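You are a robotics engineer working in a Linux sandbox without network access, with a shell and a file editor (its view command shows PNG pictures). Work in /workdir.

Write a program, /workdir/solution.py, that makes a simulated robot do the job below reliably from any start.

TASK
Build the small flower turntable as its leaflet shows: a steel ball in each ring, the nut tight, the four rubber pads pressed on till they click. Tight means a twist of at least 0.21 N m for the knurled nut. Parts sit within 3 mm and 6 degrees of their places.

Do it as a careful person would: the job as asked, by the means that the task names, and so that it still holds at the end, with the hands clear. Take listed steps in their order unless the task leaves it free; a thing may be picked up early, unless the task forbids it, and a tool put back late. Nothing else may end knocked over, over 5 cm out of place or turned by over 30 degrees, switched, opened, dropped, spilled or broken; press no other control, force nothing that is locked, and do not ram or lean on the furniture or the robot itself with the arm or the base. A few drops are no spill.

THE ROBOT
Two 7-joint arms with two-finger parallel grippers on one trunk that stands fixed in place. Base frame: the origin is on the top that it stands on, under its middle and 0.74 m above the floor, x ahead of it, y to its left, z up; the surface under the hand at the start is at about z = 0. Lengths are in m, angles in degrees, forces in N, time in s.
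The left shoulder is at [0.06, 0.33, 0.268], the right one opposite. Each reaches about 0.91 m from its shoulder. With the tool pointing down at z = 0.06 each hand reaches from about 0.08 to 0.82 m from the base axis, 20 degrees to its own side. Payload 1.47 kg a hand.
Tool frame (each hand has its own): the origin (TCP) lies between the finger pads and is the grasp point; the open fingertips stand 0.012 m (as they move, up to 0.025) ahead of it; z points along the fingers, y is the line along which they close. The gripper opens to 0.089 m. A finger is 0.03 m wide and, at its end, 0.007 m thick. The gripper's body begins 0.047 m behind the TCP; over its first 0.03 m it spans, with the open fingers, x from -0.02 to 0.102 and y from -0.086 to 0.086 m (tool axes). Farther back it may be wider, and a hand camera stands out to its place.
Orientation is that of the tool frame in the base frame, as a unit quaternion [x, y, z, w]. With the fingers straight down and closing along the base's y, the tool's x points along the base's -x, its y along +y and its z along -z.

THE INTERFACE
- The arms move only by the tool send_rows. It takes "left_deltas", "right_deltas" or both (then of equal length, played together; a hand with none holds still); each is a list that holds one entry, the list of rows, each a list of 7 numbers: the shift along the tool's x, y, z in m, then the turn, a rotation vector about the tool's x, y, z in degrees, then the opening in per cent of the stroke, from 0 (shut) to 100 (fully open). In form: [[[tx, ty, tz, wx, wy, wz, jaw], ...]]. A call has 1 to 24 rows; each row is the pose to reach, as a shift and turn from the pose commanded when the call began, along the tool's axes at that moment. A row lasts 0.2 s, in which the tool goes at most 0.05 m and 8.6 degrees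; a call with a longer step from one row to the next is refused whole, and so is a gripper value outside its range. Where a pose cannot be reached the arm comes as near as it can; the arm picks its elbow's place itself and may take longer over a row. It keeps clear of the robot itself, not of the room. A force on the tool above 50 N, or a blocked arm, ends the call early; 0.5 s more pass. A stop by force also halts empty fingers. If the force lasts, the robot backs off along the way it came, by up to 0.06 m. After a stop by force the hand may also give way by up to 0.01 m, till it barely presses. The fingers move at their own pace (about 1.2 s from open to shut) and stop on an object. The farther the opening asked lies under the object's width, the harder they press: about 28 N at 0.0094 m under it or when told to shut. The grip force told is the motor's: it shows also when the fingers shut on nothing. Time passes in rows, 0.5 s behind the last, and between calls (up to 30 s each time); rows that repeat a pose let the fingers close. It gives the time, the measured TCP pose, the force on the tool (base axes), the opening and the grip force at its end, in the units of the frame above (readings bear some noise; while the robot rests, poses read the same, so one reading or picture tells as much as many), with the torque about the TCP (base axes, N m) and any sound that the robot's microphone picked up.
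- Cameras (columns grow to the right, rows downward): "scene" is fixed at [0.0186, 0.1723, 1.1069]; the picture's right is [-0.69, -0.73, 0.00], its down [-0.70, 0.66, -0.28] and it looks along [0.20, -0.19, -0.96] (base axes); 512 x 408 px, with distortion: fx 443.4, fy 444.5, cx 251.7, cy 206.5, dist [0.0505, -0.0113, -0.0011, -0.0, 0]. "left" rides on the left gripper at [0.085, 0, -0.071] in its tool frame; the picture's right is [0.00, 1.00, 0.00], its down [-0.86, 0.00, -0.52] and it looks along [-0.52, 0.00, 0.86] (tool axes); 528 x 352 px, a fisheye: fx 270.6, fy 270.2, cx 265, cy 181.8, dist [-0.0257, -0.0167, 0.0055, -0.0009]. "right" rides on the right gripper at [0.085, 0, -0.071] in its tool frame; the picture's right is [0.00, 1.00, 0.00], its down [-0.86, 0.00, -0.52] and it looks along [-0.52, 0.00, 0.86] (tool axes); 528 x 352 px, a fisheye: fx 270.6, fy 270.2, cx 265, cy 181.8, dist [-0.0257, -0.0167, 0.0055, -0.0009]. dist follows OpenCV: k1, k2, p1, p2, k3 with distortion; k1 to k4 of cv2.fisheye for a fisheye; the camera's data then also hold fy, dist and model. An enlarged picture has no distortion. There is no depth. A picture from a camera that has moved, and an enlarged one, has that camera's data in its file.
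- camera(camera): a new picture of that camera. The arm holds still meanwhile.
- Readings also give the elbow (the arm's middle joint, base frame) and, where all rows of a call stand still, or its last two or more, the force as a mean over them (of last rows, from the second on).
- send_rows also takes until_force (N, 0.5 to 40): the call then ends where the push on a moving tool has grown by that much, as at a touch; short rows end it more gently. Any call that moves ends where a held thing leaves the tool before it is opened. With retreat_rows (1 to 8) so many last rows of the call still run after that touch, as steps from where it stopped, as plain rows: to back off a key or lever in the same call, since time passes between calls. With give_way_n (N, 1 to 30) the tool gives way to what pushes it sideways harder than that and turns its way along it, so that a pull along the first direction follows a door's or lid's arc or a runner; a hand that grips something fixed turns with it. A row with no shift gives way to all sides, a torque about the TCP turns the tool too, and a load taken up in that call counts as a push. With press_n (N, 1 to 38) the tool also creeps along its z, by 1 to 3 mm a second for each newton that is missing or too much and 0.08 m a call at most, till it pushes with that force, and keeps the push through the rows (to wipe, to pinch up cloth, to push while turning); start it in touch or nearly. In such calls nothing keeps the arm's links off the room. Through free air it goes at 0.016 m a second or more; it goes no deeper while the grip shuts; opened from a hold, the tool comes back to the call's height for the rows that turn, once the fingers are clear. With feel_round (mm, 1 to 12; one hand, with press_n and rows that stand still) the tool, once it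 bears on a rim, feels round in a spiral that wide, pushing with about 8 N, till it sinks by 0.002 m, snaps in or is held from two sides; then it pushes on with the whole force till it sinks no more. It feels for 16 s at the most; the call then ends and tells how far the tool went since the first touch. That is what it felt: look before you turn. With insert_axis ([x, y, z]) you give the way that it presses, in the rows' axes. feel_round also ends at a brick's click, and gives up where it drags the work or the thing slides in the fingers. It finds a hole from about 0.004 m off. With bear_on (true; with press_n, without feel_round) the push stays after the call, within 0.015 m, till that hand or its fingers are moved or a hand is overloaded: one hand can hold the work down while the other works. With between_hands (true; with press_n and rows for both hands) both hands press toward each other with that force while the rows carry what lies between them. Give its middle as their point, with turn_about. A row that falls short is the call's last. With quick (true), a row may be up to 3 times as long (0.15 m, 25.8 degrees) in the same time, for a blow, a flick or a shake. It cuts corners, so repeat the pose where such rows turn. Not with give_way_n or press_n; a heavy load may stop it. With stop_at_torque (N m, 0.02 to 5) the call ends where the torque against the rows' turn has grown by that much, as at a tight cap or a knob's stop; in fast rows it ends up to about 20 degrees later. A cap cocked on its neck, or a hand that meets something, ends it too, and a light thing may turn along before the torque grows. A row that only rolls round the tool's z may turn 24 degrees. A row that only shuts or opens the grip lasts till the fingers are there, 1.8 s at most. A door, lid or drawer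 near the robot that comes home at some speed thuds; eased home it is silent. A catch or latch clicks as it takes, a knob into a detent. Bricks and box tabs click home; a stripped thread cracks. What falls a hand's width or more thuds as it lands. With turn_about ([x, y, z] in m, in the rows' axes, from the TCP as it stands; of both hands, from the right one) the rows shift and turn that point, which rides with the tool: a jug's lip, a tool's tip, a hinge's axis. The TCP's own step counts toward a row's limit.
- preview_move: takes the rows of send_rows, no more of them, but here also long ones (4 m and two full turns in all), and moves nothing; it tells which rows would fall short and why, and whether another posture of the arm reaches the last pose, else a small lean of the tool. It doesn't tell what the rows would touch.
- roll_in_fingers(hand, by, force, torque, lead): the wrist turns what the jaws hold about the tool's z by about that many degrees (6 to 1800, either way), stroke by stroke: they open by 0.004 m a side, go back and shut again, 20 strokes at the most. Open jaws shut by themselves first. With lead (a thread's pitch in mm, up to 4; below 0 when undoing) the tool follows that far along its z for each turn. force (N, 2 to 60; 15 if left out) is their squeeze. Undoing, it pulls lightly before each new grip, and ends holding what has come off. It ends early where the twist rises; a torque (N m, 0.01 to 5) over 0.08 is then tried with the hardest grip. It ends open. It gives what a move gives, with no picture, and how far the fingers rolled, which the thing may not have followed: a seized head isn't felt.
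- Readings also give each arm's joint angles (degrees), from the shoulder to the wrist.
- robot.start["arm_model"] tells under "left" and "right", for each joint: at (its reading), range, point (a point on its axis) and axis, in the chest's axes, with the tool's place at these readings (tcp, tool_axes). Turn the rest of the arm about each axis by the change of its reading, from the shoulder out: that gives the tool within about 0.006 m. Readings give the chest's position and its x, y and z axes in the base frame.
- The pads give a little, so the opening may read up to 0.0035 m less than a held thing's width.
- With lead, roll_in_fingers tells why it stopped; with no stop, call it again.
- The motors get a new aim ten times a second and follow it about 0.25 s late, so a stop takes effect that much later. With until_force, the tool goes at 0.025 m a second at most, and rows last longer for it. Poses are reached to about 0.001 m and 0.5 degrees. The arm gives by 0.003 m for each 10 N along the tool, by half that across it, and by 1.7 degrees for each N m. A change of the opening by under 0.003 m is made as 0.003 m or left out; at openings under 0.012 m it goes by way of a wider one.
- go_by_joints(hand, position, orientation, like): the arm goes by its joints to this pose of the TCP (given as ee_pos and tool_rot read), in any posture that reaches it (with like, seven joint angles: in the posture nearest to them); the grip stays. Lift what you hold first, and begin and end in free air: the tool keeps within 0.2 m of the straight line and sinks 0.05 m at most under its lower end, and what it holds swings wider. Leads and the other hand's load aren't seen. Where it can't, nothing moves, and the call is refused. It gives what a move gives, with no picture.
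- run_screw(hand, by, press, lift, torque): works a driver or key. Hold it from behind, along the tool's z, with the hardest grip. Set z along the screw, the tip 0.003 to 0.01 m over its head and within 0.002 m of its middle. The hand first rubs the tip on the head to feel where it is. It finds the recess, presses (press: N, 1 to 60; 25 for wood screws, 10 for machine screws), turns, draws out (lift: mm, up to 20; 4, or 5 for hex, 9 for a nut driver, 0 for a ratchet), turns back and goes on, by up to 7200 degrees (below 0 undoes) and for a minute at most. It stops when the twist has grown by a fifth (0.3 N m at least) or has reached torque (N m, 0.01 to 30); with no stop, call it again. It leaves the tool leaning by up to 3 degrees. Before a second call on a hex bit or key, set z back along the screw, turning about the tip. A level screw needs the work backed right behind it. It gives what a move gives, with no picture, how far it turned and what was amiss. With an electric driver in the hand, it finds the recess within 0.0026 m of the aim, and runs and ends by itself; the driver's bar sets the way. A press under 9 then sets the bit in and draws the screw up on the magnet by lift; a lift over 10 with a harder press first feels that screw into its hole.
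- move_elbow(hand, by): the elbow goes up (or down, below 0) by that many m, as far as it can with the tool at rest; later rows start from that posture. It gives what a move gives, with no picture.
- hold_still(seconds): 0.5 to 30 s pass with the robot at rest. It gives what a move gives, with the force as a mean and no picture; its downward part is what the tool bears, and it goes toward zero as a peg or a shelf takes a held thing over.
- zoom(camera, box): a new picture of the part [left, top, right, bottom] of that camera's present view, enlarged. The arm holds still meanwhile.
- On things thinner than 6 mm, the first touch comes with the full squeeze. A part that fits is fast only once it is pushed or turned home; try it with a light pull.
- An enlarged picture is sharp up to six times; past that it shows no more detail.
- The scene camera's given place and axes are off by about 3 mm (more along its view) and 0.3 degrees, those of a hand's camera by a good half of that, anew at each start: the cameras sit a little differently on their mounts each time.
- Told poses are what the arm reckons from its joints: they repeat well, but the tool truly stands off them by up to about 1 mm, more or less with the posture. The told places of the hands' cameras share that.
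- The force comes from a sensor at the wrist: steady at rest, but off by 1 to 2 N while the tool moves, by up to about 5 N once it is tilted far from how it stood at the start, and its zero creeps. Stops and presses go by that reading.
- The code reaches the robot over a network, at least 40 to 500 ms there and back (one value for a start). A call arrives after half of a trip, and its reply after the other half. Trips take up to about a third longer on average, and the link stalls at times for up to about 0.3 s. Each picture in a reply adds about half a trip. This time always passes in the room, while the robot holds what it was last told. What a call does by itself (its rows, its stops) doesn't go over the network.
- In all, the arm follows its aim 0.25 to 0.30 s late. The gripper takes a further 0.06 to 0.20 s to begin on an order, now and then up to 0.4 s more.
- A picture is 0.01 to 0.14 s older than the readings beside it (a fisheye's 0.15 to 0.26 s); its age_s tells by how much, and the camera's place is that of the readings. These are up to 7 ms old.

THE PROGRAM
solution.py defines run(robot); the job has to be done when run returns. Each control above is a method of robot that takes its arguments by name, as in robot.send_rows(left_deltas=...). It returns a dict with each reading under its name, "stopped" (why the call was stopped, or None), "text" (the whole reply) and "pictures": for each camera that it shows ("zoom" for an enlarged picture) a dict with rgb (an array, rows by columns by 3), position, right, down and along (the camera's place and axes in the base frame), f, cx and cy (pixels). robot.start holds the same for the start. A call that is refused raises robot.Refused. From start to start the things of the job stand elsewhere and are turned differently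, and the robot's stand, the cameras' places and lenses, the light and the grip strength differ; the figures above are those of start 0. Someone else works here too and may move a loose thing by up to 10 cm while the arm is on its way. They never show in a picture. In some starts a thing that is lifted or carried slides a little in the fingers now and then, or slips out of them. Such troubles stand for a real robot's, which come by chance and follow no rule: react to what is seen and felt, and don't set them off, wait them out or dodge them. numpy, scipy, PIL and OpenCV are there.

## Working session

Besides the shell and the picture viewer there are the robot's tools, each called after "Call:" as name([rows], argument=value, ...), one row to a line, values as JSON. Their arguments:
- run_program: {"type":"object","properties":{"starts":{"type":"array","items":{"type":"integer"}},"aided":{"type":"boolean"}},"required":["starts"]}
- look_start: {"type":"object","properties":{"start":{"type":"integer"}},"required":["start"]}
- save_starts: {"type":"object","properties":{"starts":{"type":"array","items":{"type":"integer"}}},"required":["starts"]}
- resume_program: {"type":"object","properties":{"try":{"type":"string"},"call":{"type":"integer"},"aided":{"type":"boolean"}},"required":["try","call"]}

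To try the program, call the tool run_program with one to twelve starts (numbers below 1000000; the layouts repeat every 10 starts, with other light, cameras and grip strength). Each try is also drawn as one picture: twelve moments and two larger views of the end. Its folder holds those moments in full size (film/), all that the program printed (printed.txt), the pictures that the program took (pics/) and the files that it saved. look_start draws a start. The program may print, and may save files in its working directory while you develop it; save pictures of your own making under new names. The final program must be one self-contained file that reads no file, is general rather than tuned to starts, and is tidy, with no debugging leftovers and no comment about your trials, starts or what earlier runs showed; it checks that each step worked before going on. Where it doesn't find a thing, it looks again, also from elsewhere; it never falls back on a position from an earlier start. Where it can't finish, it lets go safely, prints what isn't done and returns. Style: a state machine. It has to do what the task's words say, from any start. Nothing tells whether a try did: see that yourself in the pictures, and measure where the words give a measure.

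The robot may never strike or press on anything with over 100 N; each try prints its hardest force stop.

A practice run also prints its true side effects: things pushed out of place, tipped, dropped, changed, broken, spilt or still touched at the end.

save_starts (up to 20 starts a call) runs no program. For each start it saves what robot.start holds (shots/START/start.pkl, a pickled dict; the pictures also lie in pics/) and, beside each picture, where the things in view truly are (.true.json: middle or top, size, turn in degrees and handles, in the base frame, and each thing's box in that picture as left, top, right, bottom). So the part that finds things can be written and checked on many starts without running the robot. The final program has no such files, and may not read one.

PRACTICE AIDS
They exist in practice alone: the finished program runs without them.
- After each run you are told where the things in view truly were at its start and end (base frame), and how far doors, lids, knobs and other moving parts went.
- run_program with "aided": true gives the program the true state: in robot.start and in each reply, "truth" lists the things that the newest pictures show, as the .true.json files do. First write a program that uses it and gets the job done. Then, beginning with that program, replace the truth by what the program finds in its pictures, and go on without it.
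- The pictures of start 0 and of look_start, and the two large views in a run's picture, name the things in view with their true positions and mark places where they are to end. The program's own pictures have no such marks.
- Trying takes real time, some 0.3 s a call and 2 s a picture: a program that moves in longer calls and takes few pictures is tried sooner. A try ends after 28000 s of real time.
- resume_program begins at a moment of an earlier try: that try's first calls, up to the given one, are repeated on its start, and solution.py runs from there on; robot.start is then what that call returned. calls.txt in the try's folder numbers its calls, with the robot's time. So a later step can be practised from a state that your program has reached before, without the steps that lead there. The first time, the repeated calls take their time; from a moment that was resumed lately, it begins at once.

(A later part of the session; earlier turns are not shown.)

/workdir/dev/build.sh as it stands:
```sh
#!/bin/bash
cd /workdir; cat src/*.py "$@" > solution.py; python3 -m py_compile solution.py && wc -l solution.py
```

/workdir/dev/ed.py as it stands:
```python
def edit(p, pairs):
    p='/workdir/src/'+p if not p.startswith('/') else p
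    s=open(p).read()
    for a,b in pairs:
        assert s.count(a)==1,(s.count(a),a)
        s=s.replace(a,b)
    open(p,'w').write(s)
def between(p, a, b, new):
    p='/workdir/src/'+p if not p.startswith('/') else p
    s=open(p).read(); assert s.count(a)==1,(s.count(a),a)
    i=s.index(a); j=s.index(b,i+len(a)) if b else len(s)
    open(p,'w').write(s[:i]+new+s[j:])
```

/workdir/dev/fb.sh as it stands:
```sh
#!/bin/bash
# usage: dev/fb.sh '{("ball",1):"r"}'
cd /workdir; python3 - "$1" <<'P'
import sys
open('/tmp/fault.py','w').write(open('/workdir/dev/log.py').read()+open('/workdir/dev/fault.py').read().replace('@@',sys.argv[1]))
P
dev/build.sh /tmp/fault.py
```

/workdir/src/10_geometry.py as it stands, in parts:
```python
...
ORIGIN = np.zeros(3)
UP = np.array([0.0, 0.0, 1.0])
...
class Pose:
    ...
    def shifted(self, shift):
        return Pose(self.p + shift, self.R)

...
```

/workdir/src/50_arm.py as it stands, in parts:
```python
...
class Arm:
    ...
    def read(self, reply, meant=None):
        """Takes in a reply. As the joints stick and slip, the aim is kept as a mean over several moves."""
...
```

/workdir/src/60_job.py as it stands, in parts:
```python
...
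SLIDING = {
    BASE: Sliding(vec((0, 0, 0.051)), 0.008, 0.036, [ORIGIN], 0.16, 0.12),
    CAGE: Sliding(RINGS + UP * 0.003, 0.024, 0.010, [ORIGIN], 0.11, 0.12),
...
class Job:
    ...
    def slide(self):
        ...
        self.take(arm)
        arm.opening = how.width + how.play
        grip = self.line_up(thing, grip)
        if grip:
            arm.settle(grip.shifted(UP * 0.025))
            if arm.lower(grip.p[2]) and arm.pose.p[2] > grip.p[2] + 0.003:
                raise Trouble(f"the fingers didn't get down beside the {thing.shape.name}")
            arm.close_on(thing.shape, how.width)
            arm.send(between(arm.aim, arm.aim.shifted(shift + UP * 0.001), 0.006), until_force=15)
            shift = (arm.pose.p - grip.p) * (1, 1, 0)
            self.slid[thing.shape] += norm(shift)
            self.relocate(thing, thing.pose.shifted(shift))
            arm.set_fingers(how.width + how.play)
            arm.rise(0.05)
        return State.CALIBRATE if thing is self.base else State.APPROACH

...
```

Call:
run_program(starts=[34,35,37,38])

```text
start 34: the program ran to its end; ended at 961 s after 444 calls; force stops 0; side effects: none; picture: runs/028_start34/film.png
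truly, at the start (base frame, m): green spindle base middle [0.372, -0.048, 0.035], turned -85.0 degrees; brass bush middle [0.415, -0.186, 0.015], turned -83.0 degrees; ball cage middle [0.31, -0.25, 0.005], turned -90.0 degrees; steel ball middle [0.184, -0.368, 0.019], turned -93.0 degrees; steel ball middle [0.226, -0.37, 0.019], turned -93.0 degrees; steel ball middle [0.268, -0.372, 0.019], turned -93.0 degrees; steel ball middle [0.31, -0.374, 0.019], turned -93.0 degrees; steel ball middle [0.182, -0.41, 0.019], turned -93.0 degrees; steel ball middle [0.224, -0.412, 0.019], turned -93.0 degrees; steel ball middle [0.266, -0.414, 0.019], turned -93.0 degrees; steel ball middle [0.308, -0.416, 0.019], turned -93.0 degrees; plywood disc middle [0.268, 0.209, 0.012], turned -85.0 degrees; thick washer middle [0.445, -0.231, 0.004], turned -74.0 degrees; knurled nut middle [0.45, -0.287, 0.006], turned -112.0 degrees; rubber pad middle [0.423, 0.135, 0.013], turned -79.0 degrees; rubber pad middle [0.415, 0.199, 0.013], turned -103.0 degrees
truly, at the end (base frame, m): green spindle base middle [0.37, -0.048, 0.035], turned -85.0 degrees; ball cage middle [0.371, -0.048, 0.025], turned -60.0 degrees; plywood disc middle [0.37, -0.048, 0.047], turned -107.0 degrees; thick washer middle [0.371, -0.048, 0.053], turned -52.0 degrees; knurled nut middle [0.37, -0.048, 0.063], turned -99.0 degrees; rubber pad middle [0.428, -0.016, 0.061], turned -91.0 degrees; rubber pad middle [0.339, 0.01, 0.061], turned -136.0 degrees; rubber pad middle [0.312, -0.079, 0.061], turned -106.0 degrees; rubber pad middle [0.402, -0.106, 0.061], turned -104.0 degrees; potted bay middle [0.344, -0.647, 0.253], turned 0.0 degrees
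MOUNT: the washer slipped out of the fingers.
PICK: the fingers didn't close on the nut.
The nut isn't where it was; looking for it.
The turntable is built.

start 35: the program ran to its end; ended at 857 s after 423 calls; force stops 0; side effects: none; picture: runs/028_start35/film.png
truly, at the start (base frame, m): green spindle base middle [0.367, -0.041, 0.035], turned -81.0 degrees; brass bush middle [0.458, -0.18, 0.015], turned -90.0 degrees; ball cage middle [0.237, -0.248, 0.005], turned -84.0 degrees; steel ball middle [0.315, -0.386, 0.019], turned -90.0 degrees; steel ball middle [0.357, -0.386, 0.019], turned -90.0 degrees; steel ball middle [0.399, -0.385, 0.019], turned -90.0 degrees; steel ball middle [0.441, -0.385, 0.019], turned -90.0 degrees; steel ball middle [0.315, -0.428, 0.019], turned -90.0 degrees; steel ball middle [0.357, -0.428, 0.019], turned -90.0 degrees; steel ball middle [0.399, -0.427, 0.019], turned -90.0 degrees; steel ball middle [0.441, -0.427, 0.019], turned -90.0 degrees; plywood disc middle [0.314, 0.212, 0.012], turned -83.0 degrees; thick washer middle [0.381, -0.292, 0.004], turned -98.0 degrees; knurled nut middle [0.501, -0.287, 0.006], turned -99.0 degrees; rubber pad middle [0.459, 0.106, 0.013], turned -95.0 degrees; rubber pad middle [0.457, 0.177, 0.013], turned -77.0 degrees
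truly, at the end (base frame, m): green spindle base middle [0.365, -0.041, 0.035], turned -81.0 degrees; ball cage middle [0.366, -0.041, 0.025], turned -61.0 degrees; plywood disc middle [0.364, -0.041, 0.047], turned -106.0 degrees; thick washer middle [0.365, -0.041, 0.053], turned 156.0 degrees; knurled nut middle [0.365, -0.041, 0.063], turned -111.0 degrees; rubber pad middle [0.396, -0.099, 0.061], turned -109.0 degrees; rubber pad middle [0.332, 0.017, 0.061], turned -106.0 degrees; rubber pad middle [0.422, -0.009, 0.061], turned -115.0 degrees; rubber pad middle [0.306, -0.073, 0.061], turned -172.0 degrees; potted bay middle [0.344, -0.647, 0.253], turned 0.0 degrees
The turntable is built.

start 37: the program ran to its end; ended at 973 s after 423 calls; force stops 0; side effects: none; picture: runs/028_start37/film.png
truly, at the start (base frame, m): green spindle base middle [0.337, -0.051, 0.035], turned -89.0 degrees; brass bush middle [0.464, -0.084, 0.015], turned -116.0 degrees; ball cage middle [0.213, -0.251, 0.005], turned -99.0 degrees; steel ball middle [0.247, -0.383, 0.019], turned -101.0 degrees; steel ball middle [0.288, -0.391, 0.019], turned -101.0 degrees; steel ball middle [0.33, -0.4, 0.019], turned -101.0 degrees; steel ball middle [0.371, -0.408, 0.019], turned -101.0 degrees; steel ball middle [0.239, -0.424, 0.019], turned -101.0 degrees; steel ball middle [0.28, -0.433, 0.019], turned -101.0 degrees; steel ball middle [0.321, -0.441, 0.019], turned -101.0 degrees; steel ball middle [0.362, -0.449, 0.019], turned -101.0 degrees; plywood disc middle [0.3, 0.204, 0.012], turned -88.0 degrees; thick washer middle [0.397, -0.199, 0.004], turned -105.0 degrees; knurled nut middle [0.441, -0.323, 0.006], turned -121.0 degrees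; rubber pad middle [0.472, 0.057, 0.013], turned -100.0 degrees; rubber pad middle [0.454, 0.188, 0.013], turned -128.0 degrees
truly, at the end (base frame, m): green spindle base middle [0.336, -0.051, 0.035], turned -89.0 degrees; ball cage middle [0.337, -0.051, 0.025], turned -73.0 degrees; plywood disc middle [0.336, -0.051, 0.047], turned -116.0 degrees; thick washer middle [0.336, -0.05, 0.053], turned -87.0 degrees; knurled nut middle [0.336, -0.051, 0.063], turned -79.0 degrees; rubber pad middle [0.357, -0.114, 0.061], turned -99.0 degrees; rubber pad middle [0.398, -0.03, 0.061], turned -155.0 degrees; rubber pad middle [0.273, -0.072, 0.061], turned -177.0 degrees; rubber pad middle [0.315, 0.011, 0.061], turned -176.0 degrees; potted bay middle [0.344, -0.647, 0.253], turned 0.0 degrees
The turntable is built.

start 38: the program ran to its end; ended at 992 s after 496 calls; force stops 0; side effects: none; picture: runs/028_start38/film.png
truly, at the start (base frame, m): green spindle base middle [0.24, 0.13, 0.035], turned -93.0 degrees; brass bush middle [0.428, -0.002, 0.015], turned -87.0 degrees; ball cage middle [0.228, -0.09, 0.005], turned -86.0 degrees; steel ball middle [0.254, -0.252, 0.019], turned -74.0 degrees; steel ball middle [0.294, -0.24, 0.019], turned -74.0 degrees; steel ball middle [0.334, -0.229, 0.019], turned -74.0 degrees; steel ball middle [0.374, -0.217, 0.019], turned -74.0 degrees; steel ball middle [0.265, -0.293, 0.019], turned -74.0 degrees; steel ball middle [0.306, -0.281, 0.019], turned -74.0 degrees; steel ball middle [0.346, -0.269, 0.019], turned -74.0 degrees; steel ball middle [0.386, -0.257, 0.019], turned -74.0 degrees; plywood disc middle [0.28, 0.356, 0.012], turned -93.0 degrees; thick washer middle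 [0.347, -0.052, 0.004], turned -115.0 degrees; knurled nut middle [0.41, -0.131, 0.006], turned -94.0 degrees; rubber pad middle [0.389, 0.207, 0.013], turned -98.0 degrees; rubber pad middle [0.428, 0.328, 0.013], turned -76.0 degrees
truly, at the end (base frame, m): green spindle base middle [0.247, 0.106, 0.035], turned -91.0 degrees; brass bush middle [0.247, 0.106, 0.034], turned -41.0 degrees; ball cage middle [0.248, 0.106, 0.025], turned -76.0 degrees; plywood disc middle [0.246, 0.106, 0.047], turned -167.0 degrees; thick washer middle [0.247, 0.106, 0.053], turned -115.0 degrees; knurled nut middle [0.247, 0.106, 0.063], turned -156.0 degrees; rubber pad middle [0.303, 0.071, 0.061], turned -124.0 degrees; rubber pad middle [0.212, 0.05, 0.061], turned -136.0 degrees; rubber pad middle [0.281, 0.162, 0.061], turned -133.0 degrees; rubber pad middle [0.19, 0.141, 0.061], turned -133.0 degrees; potted bay middle [0.294, -0.497, 0.253], turned 0.0 degrees; bay pot middle [0.3, -0.508, 0.138], turned 0.0 degrees
PICK: the fingers didn't get down beside the disc.
The disc isn't where it was; looking for it.
The turntable is built.
```

```bash
cd /workdir; ls runs/028_start38 | head -20; grep -n "^==\|!!" runs/028_start38/log.txt | head -30; sed -n '/== calibrate/,/== inspect/p' runs/028_start38/log.txt | cut -c1-190 | head -60
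```

```text
calls.txt
f001_base.jpg
f002_base.jpg
f003_base.jpg
f004_base.jpg
f005_base.jpg
f006_base.jpg
f007_base.jpg
f008_base.jpg
f009_base.jpg
f010_base.jpg
f011_base.jpg
f012_base.jpg
f013_base.jpg
f014_base.jpg
f015_base.jpg
f016_bush.jpg
f017_bush.jpg
f018_bush.jpg
f019_pin.jpg
1:== survey bush t=0.0
29:== calibrate bush t=27.6
30:== slide bush t=27.6
39:== calibrate bush t=61.9
40:== slide bush t=61.9
49:== calibrate bush t=73.4
50:== slide bush t=73.4
60:== calibrate bush t=85.8
61:== slide bush t=85.8
70:== calibrate bush t=99.4
88:== calibrate bush t=126.8
108:== calibrate bush t=159.1
109:== inspect bush t=159.1
113:== approach bush t=161.0
116:== pick bush t=164.3
122:== mount bush t=173.4
134:== inspect bush t=192.1
138:== approach cage t=193.8
141:== pick cage t=196.9
149:== mount cage t=205.2
161:== inspect cage t=222.6
166:== approach ball t=224.6
177:== pick ball t=229.0
183:== mount ball t=236.5
193:== inspect ball t=249.7
205:== approach ball t=251.8
213:== pick ball t=256.1
219:== mount ball t=263.7
229:== inspect ball t=276.8
242:== approach ball t=279.8
== calibrate bush t=27.6
== slide bush t=27.6
    51.3 l send_ n=15  p=[241.4 128.6 135.7] gap=43.9 F=[0.1, 0.0, -0.2] sw=-37 q4,7=[161, -114] out=0.411  
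    fit#1 base score 0.91 at [239.18 129.58   2.73] moved [-0.82 -1.42  2.73] yaw 0.0 tilt 0.0
    52.8 l send_ n=3  p=[239.3 129.5 100.7] gap=43.9 F=[0.2, -0.1, -0.1] sw=-41 q4,7=[165, -114] out=0.403  
    56.0 l send_ n=13 {'until_force': 3.0} p=[239.7 129.2  75.5] gap=43.9 F=[0.3, 0.1, -0.1] sw=-47 q4,7=[166, -114] out=0.392  
    57.6 l send_ n=1  p=[239.5 129.5  75.3] gap=7.2 F=[-0.8, 1.1, -0.2] sw=-47 q4,7=[166, -114] out=0.392  
    58.8 l send_ n=4 {'until_force': 15} p=[241.  126.6  74.4] gap=7.2 F=[1.9, -2.1, 0.1] sw=-48 q4,7=[165, -114] out=0.391 stopped in row 3 (left hand): TOUCH; the commanded pose now lies o
    60.3 l send_ n=1  p=[241.  127.9  75.5] gap=43.9 F=[0.1, 0.0, -0.2] sw=-47 q4,7=[166, -114] out=0.391  
    61.9 l send_ n=5  p=[240.8 128.1 125.9] gap=43.9 F=[0.2, 0.1, -0.4] sw=-37 q4,7=[162, -113] out=0.411  
== calibrate bush t=61.9
== slide bush t=61.9
    62.9 l send_ n=1  p=[241.  126.7 135.9] gap=43.9 F=[0.4, 0.0, -0.2] sw=-37 q4,7=[161, -113] out=0.410  
    fit#2 base score 0.91 at [241.42 126.73   3.43] moved [-1.58 -1.87  3.43] yaw 0.0 tilt 0.0
    64.3 l send_ n=3  p=[241.6 126.4 100.4] gap=43.9 F=[-0.1, -0.2, 0.0] sw=-42 q4,7=[164, -113] out=0.400  
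    67.6 l send_ n=13 {'until_force': 3.0} p=[241.7 126.5  75.2] gap=43.9 F=[0.3, 0.2, -0.3] sw=-46 q4,7=[165, -113] out=0.392  
    69.2 l send_ n=1  p=[241.2 127.   75.1] gap=7.2 F=[-1.6, 1.7, 0.4] sw=-46 q4,7=[166, -113] out=0.392  
    70.4 l send_ n=4 {'until_force': 15} p=[242.1 124.4  74.6] gap=7.2 F=[1.1, -2.7, -0.3] sw=-49 q4,7=[165, -113] out=0.389 stopped in row 3 (left hand): TOUCH; the commanded pose now lies 
    71.8 l send_ n=1  p=[241.9 125.5  75.7] gap=43.9 F=[0.2, 0.0, -0.2] sw=-48 q4,7=[165, -114] out=0.391  
    73.4 l send_ n=5  p=[241.9 125.9 125.9] gap=43.9 F=[0.2, 0.2, -0.5] sw=-37 q4,7=[162, -113] out=0.410  
== calibrate bush t=73.4
== slide bush t=73.4
    74.4 l send_ n=1  p=[241.8 124.7 135.6] gap=43.9 F=[0.0, 0.2, -0.3] sw=-36 q4,7=[161, -113] out=0.412  
    fit#3 base score 0.92 at [241.33 125.35   2.51] moved [-0.77 -1.05  2.51] yaw 0.0 tilt 0.0
    75.8 l send_ n=3  p=[240.8 125.9 100.5] gap=43.9 F=[0.1, 0.0, -0.1] sw=-40 q4,7=[164, -113] out=0.403  
    76.7 l send_ n=1  p=[242.  125.2 100.3] gap=43.9 F=[0.3, 0.1, -0.3] sw=-40 q4,7=[164, -113] out=0.403  
    79.9 l send_ n=13 {'until_force': 3.0} p=[241.6 125.6  75. ] gap=43.9 F=[0.1, 0.3, -0.2] sw=-46 q4,7=[165, -114] out=0.392  
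    81.5 l send_ n=1  p=[242.  125.3  75.1] gap=7.2 F=[1.9, -1.4, 0.3] sw=-46 q4,7=[165, -114] out=0.392  
    82.7 l send_ n=4 {'until_force': 15} p=[241.5 123.9  74.3] gap=7.2 F=[0.6, -2.6, 0.2] sw=-46 q4,7=[165, -113] out=0.392 stopped in row 3 (left hand): TOUCH; the commanded pose now lies o
    84.2 l send_ n=1  p=[241.6 124.3  75.3] gap=43.9 F=[-0.1, 0.2, -0.2] sw=-46 q4,7=[165, -113] out=0.392  
    85.8 l send_ n=5  p=[241.3 124.5 125.3] gap=43.9 F=[0.1, 0.1, -0.2] sw=-36 q4,7=[162, -112] out=0.412  
== calibrate bush t=85.8
== slide bush t=85.8
    86.8 l send_ n=1  p=[241.4 124.6 135.7] gap=43.9 F=[-0.2, 0.2, -0.1] sw=-36 q4,7=[161, -113] out=0.411  
    fit#4 base score 0.92 at [240.98 124.24   3.48] moved [-0.52 -1.66  3.48] yaw 0.0 tilt 0.0
    88.2 l send_ n=3  p=[241.2 124.2  99.7] gap=43.9 F=[0.1, 0.4, 0.0] sw=-41 q4,7=[164, -113] out=0.401  
    91.4 l send_ n=13 {'until_force': 3.0} p=[241.4 124.5  74.8] gap=43.9 F=[0.1, -0.1, -0.3] sw=-45 q4,7=[165, -112] out=0.394  
    93.1 l send_ n=1  p=[241.3 124.6  74.9] gap=7.2 F=[-0.5, 0.6, 0.4] sw=-45 q4,7=[165, -112] out=0.394  
    95.3 l send_ n=4 {'until_force': 15} p=[246.  105.9  76.1] gap=7.2 F=[0.3, 0.2, -1.7] sw=-50 q4,7=[162, -109] out=0.387  
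    97.8 l send_ n=1  p=[246.  105.8  75.8] gap=43.9 F=[0.0, 0.2, -0.2] sw=-52 q4,7=[162, -110] out=0.385  
    99.4 l send_ n=5  p=[246.  105.2 126.6] gap=43.9 F=[0.2, 0.3, -0.2] sw=-41 q4,7=[159, -110] out=0.402  
== calibrate bush t=99.4
   101.0 l send_ n=4  p=[246.  105.7 170. ] gap=43.9 F=[0.3, 0.4, -0.4] sw=-36 q4,7=[155, -110] out=0.411  
   102.1 l hold_ n=0  p=[245.9 106.  169.7] gap=43.9 F=[0.5, 0.0, -0.3] sw=-36 q4,7=[155, -110] out=0.411  
    fit#5 base score 0.90 at [246.31 106.07   2.93] moved [ 0.31 -1.83  2.93] yaw 0.0 tilt 0.2
   103.8 l send_ n=4  p=[246.2 105.7 102.9] gap=40.0 F=[0.4, 0.4, -0.1] sw=-46 q4,7=[160, -110] out=0.392  
   108.7 l send_ n=21 {'until_force': 3.0} p=[246.6 105.6  44.1] gap=40.0 F=[0.5, 0.6, 0.8] sw=-61 q4,7=[163, -107] out=0.377 stopped in row 21 (left hand): TOUCH; the commanded pose now lie
   110.5 l send_ n=6  p=[246.6 106.  114.5] gap=40.0 F=[0.3, 0.2, -0.4] sw=-42 q4,7=[160, -110] out=0.398  
   112.1 l send_ n=1  p=[246.4 106.1 114.2] gap=88.9 F=[0.2, 0.1, -0.4] sw=-42 q4,7=[160, -110] out=0.398  
   117.0 l go_by n=0  p=[246.4 106.1 115.9] gap=88.9 F=[0.2, -0.2, -0.1] sw=-25 q4,7=[160, 95] out=0.420  
   118.1 l hold_ n=0  p=[246.4 106.  115.9] gap=88.9 F=[0.3, -0.1, -0.1] sw=-25 q4,7=[160, 95] out=0.420  
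    fit#6 base score 0.94 at [246.94 106.38   3.17] moved [0.63 0.31 2.46] yaw 0.0 tilt 0.1
   121.4 l go_by n=0  p=[246.4 105.9 115.7] gap=88.9 F=[0.1, -0.4, -0.3] sw=-24 q4,7=[160, -19] out=0.422  
   122.5 l hold_ n=0  p=[246.4 106.  115.7] gap=88.9 F=[0.1, -0.4, -0.2] sw=-24 q4,7=[160, -19] out=0.422  
    fit#7 base score 0.88 at [246.82 106.     3.2 ] moved [ 0.52 -0.07  2.49] yaw 0.0 tilt 0.1
   125.8 l go_by n=0  p=[246.2 106.1 115.6] gap=88.9 F=[0.4, 0.0, -0.4] sw=-20 q4,7=[160, -133] out=0.427  
   126.8 l hold_ n=0  p=[246.2 106.1 115.6] gap=88.9 F=[0.3, 0.1, -0.5] sw=-20 q4,7=[160, -133] out=0.427  
    fit#8 base score 0.90 at [246.56 106.42   2.63] moved [-1.75  0.35  1.92] yaw 0.0 tilt 0.2
    fit#9 base score 0.88 at [246.73 106.26   0.71] moved [0.42 0.19 0.  ] yaw 0.0 tilt 0.0 mount [-0.07 -1.47  2.06] [-0.13 -0.02 -0.01]
== calibrate bush t=126.8
```

View /workdir/runs/028_start38/film.png

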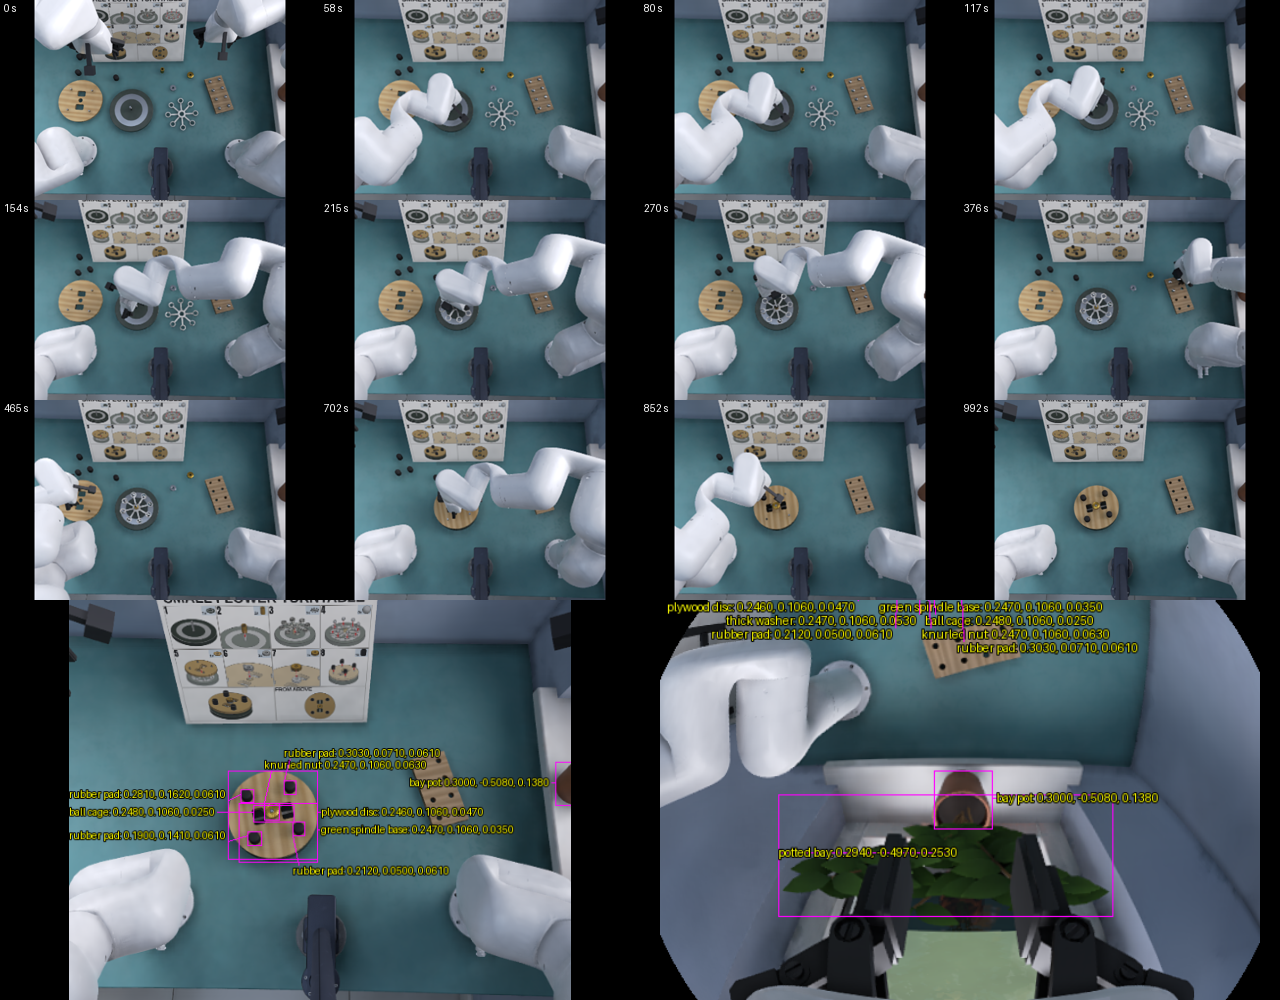

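```bash
cd /workdir; grep -n "^==\|!!" runs/028_start38/log.txt | sed -n '/disc/p' | head -30; awk '/== approach disc/{c++} c>=1' runs/028_start38/log.txt | cut -c1-190 | head -90;  grep -n "^==" runs/020_start28/log.txt | head -8
```

```text
455:== approach disc t=450.0
458:== inspect disc t=457.2
471:== approach disc t=461.1
474:== pick disc t=465.0
478:!! PICK: the fingers didn't get down beside the disc.
479:== recover disc t=468.6
482:== calibrate disc t=471.9
483:== inspect disc t=471.9
530:== approach disc t=475.2
538:!! The disc isn't where it was; looking for it.
539:== approach disc t=488.0
540:== search disc t=488.0
546:== approach disc t=499.4
547:== slide disc t=499.4
558:== approach disc t=516.7
562:== pick disc t=527.7
568:== mount disc t=536.2
579:== inspect disc t=555.6
== approach disc t=450.0
   454.5 r send_ n=17  p=[ 328.4 -220.5  401. ] gap=24.5 F=[0.1, 0.3, -0.4] sw=-6 q4,7=[119, -1] out=0.435  
   457.2 r go_by n=0  p=[ 300.3 -330.9  519.9] gap=24.5 F=[0.4, 0.1, -0.9] sw=-20 q4,7=[95, -96] out=0.399  
== inspect disc t=457.2
   461.1 l send_ n=16  p=[244.8 105.6 160.3] gap=88.9 F=[0.9, 0.4, -0.1] sw=-30 q4,7=[156, -108] out=0.420  
    fit#60 base score 0.80 at [246.87 105.55   0.59] moved [ 0.13 -0.04 -0.12] yaw 0.0 tilt 0.0
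    fit#61 cage score 0.76 at [247.16 106.3   20.62] moved [ 0.3   0.75 -0.09] yaw 15.4 tilt 0.0
    fit#62 disc score 0.13 at [246.91 105.91  35.06] moved [ 0.04  0.35 -1.65] yaw 0.3 tilt 0.0
    glint 0.72 at [304.72 121.47  20.71]
    glint 0.69 at [276.52 157.71  20.71]
    glint 0.69 at [230.96 163.4   20.71]
    glint 0.79 at [194.71 135.21  20.71]
    glint 0.79 at [189.02  89.64  20.71]
    glint 0.84 at [217.21  53.39  20.71]
    glint 0.86 at [262.78  47.7   20.71]
    glint 0.77 at [299.03  75.9   20.71]
== approach disc t=461.1
   465.0 l send_ n=13  p=[279.1 357.   84.9] gap=51.8 F=[0.6, 0.6, -0.8] sw=-44 q4,7=[176, -111] out=0.355  
    fit#63 disc score 0.85 at [279.16 356.32  -0.06] moved [ 0.16 -0.68 -0.06] yaw -92.5 tilt 0.0
== pick disc t=465.0
   466.4 l send_ n=3  p=[279.7 356.   49.4] gap=51.8 F=[0.9, 0.6, -0.6] sw=-44 q4,7=[178, -112] out=0.373  
   467.3 l send_ n=1  p=[279.6 356.   49.2] gap=51.8 F=[0.9, 0.3, -0.5] sw=-44 q4,7=[178, -113] out=0.374  
   468.6 l send_ n=16 {'until_force': 3.0} p=[279.4 355.9  45.6] gap=51.8 F=[0.6, 0.5, 0.0] sw=-44 q4,7=[178, -113] out=0.376 stopped in row 4 (left hand): TOUCH; the commanded pose now lies
!! PICK: the fingers didn't get down beside the disc.
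== recover disc t=468.6
   469.7 l send_ n=1  p=[279.3 355.9  45.5] gap=60.1 F=[0.8, 0.3, -0.6] sw=-44 q4,7=[178, -113] out=0.376  
   471.9 l send_ n=8  p=[279.2 355.8 140.3] gap=60.1 F=[0.8, 0.1, -0.8] sw=-41 q4,7=[170, -112] out=0.343  
== calibrate disc t=471.9
== inspect disc t=471.9
   475.2 l send_ n=13  p=[247.5 105.1 160.1] gap=60.1 F=[0.6, 0.4, -0.4] sw=-27 q4,7=[156, -122] out=0.424  
    fit#64 base score 0.80 at [246.91 106.04   0.53] moved [ 0.04  0.49 -0.18] yaw 0.0 tilt 0.0
    fit#65 cage score 0.81 at [247.2  106.79  20.61] moved [ 0.29  0.75 -0.11] yaw 15.4 tilt 0.0
    fit#66 disc score 0.13 at [247.17 105.75  37.8 ] moved [ 0.26 -0.29  1.09] yaw -0.5 tilt 0.0
    glint 0.72 at [304.75 121.98  20.71]
    fit#67 ball score 0.57 at [304.57 119.58  20.79] moved [-0.19  0.4   0.08] yaw 0.0 tilt 0.0
    glint 0.70 at [304.57 119.58  20.79]
    fit#68 ball score 0.60 at [306.08 122.62  20.58] moved [ 0.63  0.64 -0.13] yaw 0.0 tilt 0.0
    glint 0.73 at [306.08 122.62  20.58]
    fit#69 ball score 0.57 at [302.3  125.2   20.46] moved [-0.36  0.42 -0.25] yaw 0.0 tilt 0.0
    fit#70 ball score 0.64 at [304.97 121.58  20.8 ] moved [ 0.22 -0.4   0.09] yaw 0.0 tilt 0.0
    glint 0.73 at [304.97 121.58  20.8 ]
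    glint 0.72 at [276.54 158.22  20.71]
    fit#71 ball score 0.74 at [277.78 159.42  20.64] moved [-0.16  0.5  -0.08] yaw 0.0 tilt 0.0
    glint 0.72 at [277.78 159.42  20.64]
    glint 0.73 at [230.97 163.89  20.71]
    fit#72 ball score 0.61 at [230.97 165.3   20.96] moved [0.7  0.01 0.25] yaw 0.0 tilt 0.0
    glint 0.73 at [230.97 165.3   20.96]
    fit#73 ball score 0.53 at [229.87 161.29  20.71] moved [ 0.29 -0.5   0.  ] yaw 0.0 tilt 0.0
    fit#74 ball score 0.61 at [227.72 164.42  20.71] moved [ 0.25  0.53 -0.01] yaw 0.0 tilt 0.0
    fit#75 ball score 0.55 at [230.57 162.57  20.86] moved [-0.4  -1.31  0.14] yaw 0.0 tilt 0.0
    glint 0.82 at [194.74 135.68  20.71]
    fit#76 ball score 0.64 at [194.73 136.13  20.64] moved [-0.01 -0.25 -0.07] yaw 0.0 tilt 0.0
    glint 0.82 at [194.73 136.13  20.64]
    fit#77 ball score 0.53 at [191.81 134.89  21.04] moved [-0.13 -0.08  0.32] yaw 0.0 tilt 0.0
    fit#78 ball score 0.41 at [195.24 138.38  21.09] moved [-0.2  -0.79  0.37] yaw 0.0 tilt 0.0
    fit#79 ball score 0.69 at [194.74 135.94  20.54] moved [-0.    0.26 -0.17] yaw 0.0 tilt 0.0
    glint 0.81 at [194.74 135.94  20.54]
    glint 0.77 at [189.07  90.11  20.71]
    fit#80 ball score 0.75 at [188.51  90.65  20.65] moved [ 0.14 -0.16 -0.07] yaw 0.0 tilt 0.0
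    glint 0.77 at [188.51  90.65  20.65]
    glint 0.88 at [217.28  53.87  20.71]
    fit#81 ball score 0.65 at [216.53  54.73  20.85] moved [-0.05  0.16  0.14] yaw 0.0 tilt 0.0
    glint 0.87 at [216.53  54.73  20.85]
    fit#82 ball score 0.65 at [219.26  54.38  20.25] moved [-0.11  0.51 -0.46] yaw 0.0 tilt 0.0
    fit#83 ball score 0.45 at [214.45  52.44  20.35] moved [ 0.67 -0.03 -0.36] yaw 0.0 tilt 0.0
    fit#84 ball score 0.62 at [216.73  53.96  21.13] moved [-0.54  0.09  0.42] yaw 0.0 tilt 0.0
    glint 0.85 at [262.85  48.2   20.71]
    fit#85 ball score 0.64 at [262.02  48.77  20.28] moved [-0.12  0.57 -0.43] yaw 0.0 tilt 0.0
    glint 0.85 at [262.02  48.77  20.28]
    fit#86 ball score 0.50 at [261.6   44.88  20.3 ] moved [ 0.16 -0.52 -0.41] yaw 0.0 tilt 0.0
    fit#87 ball score 0.45 at [265.14  47.88  20.56] moved [ 0.19  0.38 -0.15] yaw 0.0 tilt 0.0
    fit#88 ball score 0.64 at [263.04  48.09  21.25] moved [ 0.19 -0.11  0.54] yaw 0.0 tilt 0.0
    glint 0.80 at [299.08  76.41  20.71]
    fit#89 ball score 0.71 at [299.97  76.59  20.82] moved [0.19 0.18 0.11] yaw 0.0 tilt 0.0
    glint 0.80 at [299.97  76.59  20.82]
== approach disc t=475.2
   482.2 l send_ n=24  p=[264.4 236.7 105. ] gap=51.8 F=[0.6, 0.2, -0.7] sw=-62 q4,7=[171, -38] out=0.337  
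   488.0 l send_ n=23  p=[279.2 356.1  85.6] gap=51.8 F=[0.6, 0.2, -0.8] sw=-74 q4,7=[174, 56] out=0.301  
    fit#90 disc score 0.09 at [266.27 367.98  -1.54] moved [-0.88 -0.33 -1.54] yaw -84.5 tilt 0.0
    fit#91 disc score 0.09 at [283.12 364.61   1.61] moved [-0.03 -1.71  1.61] yaw -88.6 tilt 0.0
    fit#92 disc score 0.08 at [288.85 342.08  -0.02] moved [-0.31 -0.24 -0.02] yaw -99.1 tilt 0.0
    fit#93 disc score 0.07 at [279.74 356.84  -0.59] moved [ 0.59  0.52 -0.59] yaw -91.2 tilt 0.0
    fit#94 disc score 0.10 at [283.36 364.59   1.7 ] moved [ 0.24 -0.02  0.1 ] yaw -86.8 tilt 2.8
!! The disc isn't where it was; looking for it.
== approach disc t=488.0
== search disc t=488.0
   489.9 l go_by n=0  p=[279.3 355.6  85.3] gap=51.8 F=[1.0, 0.4, -0.7] sw=-26 q4,7=[176, 73] out=0.383  
   493.2 l send_ n=13  p=[330.1 220.7 400.5] gap=51.8 F=[0.8, 0.4, -0.8] sw=-23 q4,7=[118, 68] out=0.403  
   497.8 l go_by n=0  p=[289.8 458.1 352.7] gap=51.8 F=[0.5, -0.6, -1.0] sw=-23 q4,7=[128, -124] out=0.375  
   499.4 l send_ n=1  p=[289.8 458.  352.7] gap=88.9 F=[0.4, -0.6, -0.9] sw=-23 q4,7=[128, -124] out=0.375  
1:== survey bush t=0.0
28:== calibrate bush t=30.1
46:== calibrate bush t=83.5
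66:== calibrate bush t=118.3
67:== inspect bush t=118.3
71:== approach bush t=120.5
74:== pick bush t=123.9
80:== mount bush t=133.5
```

```bash
cd /workdir; python3 - <<'E'
exec(open('/workdir/dev/ed.py').read())
edit('60_job.py',[("0.008, 0.036, [ORIGIN], 0.16, 0.12),","0.008, 0.036, [ORIGIN], 0.14, 0.045),"),
("arm.aim.shifted(shift + UP * 0.001), 0.006), until_force=15)","arm.aim.shifted(shift + UP * 0.001), 0.006), until_force=25)")])
E
dev/build.sh; ls runs/028*/survey*; (timeout 570 python3 dev/sim.py 0 45 base > /tmp/s1.txt &  timeout 570 python3 dev/sim.py 45 90 base > /tmp/s2.txt; wait); cat /tmp/s1.txt /tmp/s2.txt | grep -v "OK [0-9]*s out-*0.[0-9]* *$" | sed 's/slide disc[^;]*//; s/slide ball block[^;]*//; s/slide cage[^;]*//' | grep -v "OK [0-9]*s out-*0.[0-9]*[ ;]*$"; cat /tmp/s1.txt /tmp/s2.txt | wc -l
```

```text
1640 solution.py
runs/028_start34/survey30.pkl
runs/028_start35/survey24.pkl
runs/028_start37/survey32.pkl
runs/028_start38/survey28.pkl
0 L0 base->[0.168 0.092] OK 13s out0.001 slide base -0.013>0.014; ; 
3 L3 base->[0.18  0.099] OK 11s out-0.000 slide base -0.000>0.010; 
8 L8 base->[0.164 0.16 ] OK 13s out-0.007 slide base -0.061>-0.021; IK left move [0.1273 0.1585 0.0944] [ 49. -63.  26. 179.  26.  64. -15.]; [pad] MOUNT: the left arm didn't get through: blocked.
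18 L8 base->[0.154 0.142] OK 12s out-0.010 slide base -0.051>-0.011
20 L0 base->[0.175 0.146] OK 12s out0.002 slide base -0.043>-0.003; ; 
28 L8 base->[0.167 0.141] OK 10s out0.001 slide base -0.043>-0.003
30 L0 base->[0.18  0.128] OK 12s out0.002 slide base -0.025>0.015; ; 
31 L1 base->[0.176 0.035] OK 12s out-0.092 slide base -0.026>0.013; 
33 L3 base->[0.155 0.085] OK 12s out-0.005 slide base -0.028>0.010; 
38 L8 base->[0.167 0.182] FAIL 18s out0.006 slide base -0.078>-0.038; [ball] MOUNT: there is no room or reach for the hand.x20
40 L0 base->[0.181 0.102] OK 13s out0.001 slide base -0.002>0.014; ; 
43 L3 base->[0.178 0.107] OK 12s out-0.002 slide base -0.007>0.010; 
48 L8 base->[0.159 0.078] OK 11s out0.006 slide base -0.028>0.011
50 L0 base->[0.173 0.07 ] OK 12s out0.010 slide base -0.018>0.010; ; 
51 L1 base->[0.178 0.053] OK 12s out-0.077 slide base -0.019>0.011; 
58 L8 base->[0.153 0.175] FAIL 16s out0.009 slide base -0.080>-0.040; [ball] MOUNT: there is no room or reach for the hand.x20
63 L3 base->[0.17  0.066] OK 11s out-0.003 slide base -0.022>0.015; 
68 L8 base->[0.183 0.175] FAIL 22s out-0.006 slide base -0.062>-0.022; [pad] MOUNT: there is no room or reach for the hand.x20
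69 L9 base->[0.158 0.082] OK 11s out-0.007 slide base -0.027>0.012; [pad] MOUNT: the left arm finds no way.
70 L0 base->[0.172 0.141] OK 12s out-0.000 slide base -0.040>-0.000; ; 
89 L9 base->[0.153 0.082] OK 11s out-0.001 slide base -0.032>0.007
90
```

```bash
cd /workdir; python3 - <<'E'
exec(open('/workdir/dev/ed.py').read())
edit('60_job.py',[("0.008, 0.036, [ORIGIN], 0.14, 0.045),","0.008, 0.036, [ORIGIN], 0.14, 0.12),")])
E
dev/build.sh; (for s in 8 38 58 ; do python3 dev/sim.py $s $((s+1)) base; done > /tmp/s1.txt & for s in 68 69 18; do python3 dev/sim.py $s $((s+1)) base; done > /tmp/s2.txt; wait); cat /tmp/s1.txt /tmp/s2.txt; dev/fb.sh '{("ball",1):0.8,("ball",4):0.92,("washer",1):0.85,("pad",1):0.5,("pad",4):0.9}'
```

```text
1640 solution.py
8 L8 base->[0.164 0.16 ] OK 11s out-0.016 slide base -0.061>0.009
38 L8 base->[0.167 0.182] OK 11s out-0.013 slide base -0.078>0.012
58 L8 base->[0.153 0.175] OK 11s out0.004 slide base -0.080>0.010
68 L8 base->[0.183 0.175] OK 11s out0.001 slide base -0.062>0.013
69 L9 base->[0.158 0.082] OK 13s out-0.007 slide base -0.027>0.012; [pad] MOUNT: the left arm finds no way.
18 L8 base->[0.154 0.142] OK 11s out0.003 slide base -0.051>0.017
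1717 solution.py
```

Call:
run_program(starts=[22,26,29])

```text
start 22: the program ran to its end; ended at 914 s after 630 calls; force stops 0; side effects: none; picture: runs/029_start22/film.png
truly, at the start (base frame, m): green spindle base middle [0.311, -0.052, 0.035], turned -88.0 degrees; brass bush middle [0.478, -0.138, 0.015], turned -96.0 degrees; ball cage middle [0.3, -0.25, 0.005], turned -86.0 degrees; steel ball middle [0.295, -0.376, 0.019], turned -130.0 degrees; steel ball middle [0.327, -0.402, 0.019], turned -130.0 degrees; steel ball middle [0.36, -0.429, 0.019], turned -130.0 degrees; steel ball middle [0.392, -0.456, 0.019], turned -130.0 degrees; steel ball middle [0.268, -0.408, 0.019], turned -130.0 degrees; steel ball middle [0.3, -0.435, 0.019], turned -130.0 degrees; steel ball middle [0.333, -0.462, 0.019], turned -130.0 degrees; steel ball middle [0.365, -0.488, 0.019], turned -130.0 degrees; plywood disc middle [0.301, 0.227, 0.012], turned -104.0 degrees; thick washer middle [0.478, -0.179, 0.004], turned -91.0 degrees; knurled nut middle [0.482, -0.303, 0.006], turned -106.0 degrees; rubber pad middle [0.464, 0.024, 0.013], turned -112.0 degrees; rubber pad middle [0.48, 0.189, 0.013], turned -91.0 degrees
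truly, at the end (base frame, m): green spindle base middle [0.311, -0.052, 0.035], turned -88.0 degrees; brass bush middle [0.311, -0.052, 0.035], turned -89.0 degrees; ball cage middle [0.311, -0.051, 0.025], turned -59.0 degrees; plywood disc middle [0.31, -0.052, 0.047], turned -150.0 degrees; thick washer middle [0.321, -0.078, 0.039], turned -20.0 degrees; knurled nut middle [0.482, -0.303, 0.006], turned -106.0 degrees; rubber pad middle [0.464, 0.024, 0.013], turned -112.0 degrees; rubber pad middle [0.48, 0.189, 0.013], turned -91.0 degrees; rubber pad middle [0.536, 0.151, 0.013], turned -118.0 degrees; rubber pad middle [0.511, 0.253, 0.013], turned -78.0 degrees; potted bay middle [0.344, -0.647, 0.253], turned 0.0 degrees
FAULT ball share 0.80 at [ 341.94 -142.86   39.99] t=202.2
MOUNT: the ball slipped out of the fingers.
PICK: the fingers didn't close on the ball.
FAULT ball share 0.92 at [362.02 -22.21  42.  ] t=319.2
MOUNT: the ball slipped out of the fingers.
PICK: the fingers didn't close on the ball.
The ball isn't where it was; looking for it.
PICK: the fingers didn't close on the ball.
FAULT washer share 0.85 at [310.95 -53.45  99.44] t=630.2
MOUNT: the washer slipped out of the fingers.
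SEARCH: the washer is nowhere to be seen.
SEARCH: the washer is nowhere to be seen.
SEARCH: the washer is nowhere to be seen.
SEARCH: the washer is nowhere to be seen.
Not done: washer (1 to go), nut (1 to go), pad (4 to go), tightening the nut, pressing the pads home.

start 26: the program ran to its end; ended at 953 s after 612 calls; force stops 0; side effects: none; picture: runs/029_start26/film.png
truly, at the start (base frame, m): green spindle base middle [0.289, -0.042, 0.035], turned -91.0 degrees; brass bush middle [0.431, -0.156, 0.015], turned -82.0 degrees; ball cage middle [0.289, -0.255, 0.005], turned -87.0 degrees; steel ball middle [0.259, -0.452, 0.019], turned -56.0 degrees; steel ball middle [0.294, -0.429, 0.019], turned -56.0 degrees; steel ball middle [0.329, -0.406, 0.019], turned -56.0 degrees; steel ball middle [0.364, -0.383, 0.019], turned -56.0 degrees; steel ball middle [0.282, -0.487, 0.019], turned -56.0 degrees; steel ball middle [0.317, -0.464, 0.019], turned -56.0 degrees; steel ball middle [0.352, -0.441, 0.019], turned -56.0 degrees; steel ball middle [0.387, -0.418, 0.019], turned -56.0 degrees; plywood disc middle [0.275, 0.192, 0.012], turned -73.0 degrees; thick washer middle [0.417, -0.215, 0.004], turned -75.0 degrees; knurled nut middle [0.462, -0.284, 0.006], turned -75.0 degrees; rubber pad middle [0.459, 0.096, 0.013], turned -51.0 degrees; rubber pad middle [0.521, 0.179, 0.013], turned -65.0 degrees
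truly, at the end (base frame, m): green spindle base middle [0.29, -0.043, 0.035], turned -91.0 degrees; brass bush middle [0.29, -0.043, 0.035], turned -57.0 degrees; ball cage middle [0.29, -0.042, 0.025], turned -60.0 degrees; steel ball middle [0.26, 0.01, 0.028], turned 35.0 degrees; steel ball middle [0.239, -0.072, 0.028], turned 85.0 degrees; steel ball middle [0.232, -0.027, 0.028], turned 15.0 degrees; steel ball middle [0.349, -0.057, 0.028], turned -17.0 degrees; steel ball middle [0.502, -0.207, 0.008], turned 40.0 degrees; steel ball middle [0.321, -0.094, 0.028], turned 14.0 degrees; steel ball middle [0.245, -0.113, 0.028], turned 15.0 degrees; steel ball middle [0.343, -0.012, 0.028], turned 49.0 degrees; plywood disc middle [0.275, 0.192, 0.012], turned -73.0 degrees; thick washer middle [0.417, -0.215, 0.004], turned -75.0 degrees; knurled nut middle [0.462, -0.284, 0.006], turned -75.0 degrees; rubber pad middle [0.459, 0.096, 0.013], turned -51.0 degrees; rubber pad middle [0.521, 0.179, 0.013], turned -65.0 degrees
FAULT ball share 0.80 at [326.18 -17.19  46.43] t=235.7
MOUNT: the ball slipped out of the fingers.
PICK: the fingers didn't close on the ball.
FAULT ball share 0.92 at [238.17 -74.34  44.33] t=393.8
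MOUNT: the ball slipped out of the fingers.
PICK: the fingers didn't close on the ball.
The ball isn't where it was; looking for it.
SEARCH: the ball is nowhere to be seen.
The ball isn't where it was; looking for it.
SEARCH: the ball is nowhere to be seen.
SEARCH: the ball is nowhere to be seen.
Not done: ball (2 to go), disc (1 to go), washer (1 to go), nut (1 to go), pad (4 to go), tightening the nut, pressing the pads home.

start 29: the program ran to its end; ended at 1053 s after 881 calls; force stops 0; side effects: none; picture: runs/029_start29/film.png
truly, at the start (base frame, m): green spindle base middle [0.247, 0.072, 0.035], turned -91.0 degrees; brass bush middle [0.385, -0.069, 0.015], turned -122.0 degrees; ball cage middle [0.149, -0.12, 0.005], turned -96.0 degrees; steel ball middle [0.306, -0.273, 0.019], turned -127.0 degrees; steel ball middle [0.34, -0.298, 0.019], turned -127.0 degrees; steel ball middle [0.373, -0.323, 0.019], turned -127.0 degrees; steel ball middle [0.407, -0.348, 0.019], turned -127.0 degrees; steel ball middle [0.281, -0.306, 0.019], turned -127.0 degrees; steel ball middle [0.315, -0.332, 0.019], turned -127.0 degrees; steel ball middle [0.348, -0.357, 0.019], turned -127.0 degrees; steel ball middle [0.382, -0.382, 0.019], turned -127.0 degrees; plywood disc middle [0.248, 0.289, 0.012], turned -93.0 degrees; thick washer middle [0.339, -0.114, 0.004], turned -80.0 degrees; knurled nut middle [0.428, -0.181, 0.006], turned -93.0 degrees; rubber pad middle [0.408, 0.205, 0.013], turned -67.0 degrees; rubber pad middle [0.439, 0.28, 0.013], turned -116.0 degrees
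truly, at the end (base frame, m): green spindle base middle [0.247, 0.072, 0.035], turned -91.0 degrees; brass bush middle [0.247, 0.072, 0.035], turned 13.0 degrees; ball cage middle [0.248, 0.073, 0.025], turned -104.0 degrees; steel ball middle [0.262, 0.131, 0.028], turned -146.0 degrees; steel ball middle [0.306, 0.058, 0.028], turned -51.0 degrees; steel ball middle [0.196, 0.042, 0.028], turned -59.0 degrees; steel ball middle [0.299, 0.103, 0.028], turned -178.0 degrees; steel ball middle [0.189, 0.087, 0.028], turned -56.0 degrees; steel ball middle [0.217, 0.124, 0.028], turned -61.0 degrees; steel ball middle [0.278, 0.021, 0.028], turned -63.0 degrees; steel ball middle [0.32, -0.016, 0.008], turned -69.0 degrees; plywood disc middle [0.248, 0.289, 0.012], turned -93.0 degrees; thick washer middle [0.339, -0.114, 0.004], turned -80.0 degrees; knurled nut middle [0.428, -0.181, 0.006], turned -93.0 degrees; rubber pad middle [0.408, 0.205, 0.013], turned -67.0 degrees; rubber pad middle [0.439, 0.28, 0.013], turned -116.0 degrees
FAULT ball share 0.80 at [309.96  33.7   42.01] t=200.6
MOUNT: the ball slipped out of the fingers.
SEARCH: the ball is nowhere to be seen.
FAULT ball share 0.92 at [299.42 101.08  43.39] t=373.7
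MOUNT: the ball slipped out of the fingers.
SEARCH: the ball is nowhere to be seen.
SEARCH: the ball is nowhere to be seen.
SEARCH: the ball is nowhere to be seen.
SEARCH: the ball is nowhere to be seen.
Not done: ball (1 to go), disc (1 to go), washer (1 to go), nut (1 to go), pad (4 to go), tightening the nut, pressing the pads home.
```

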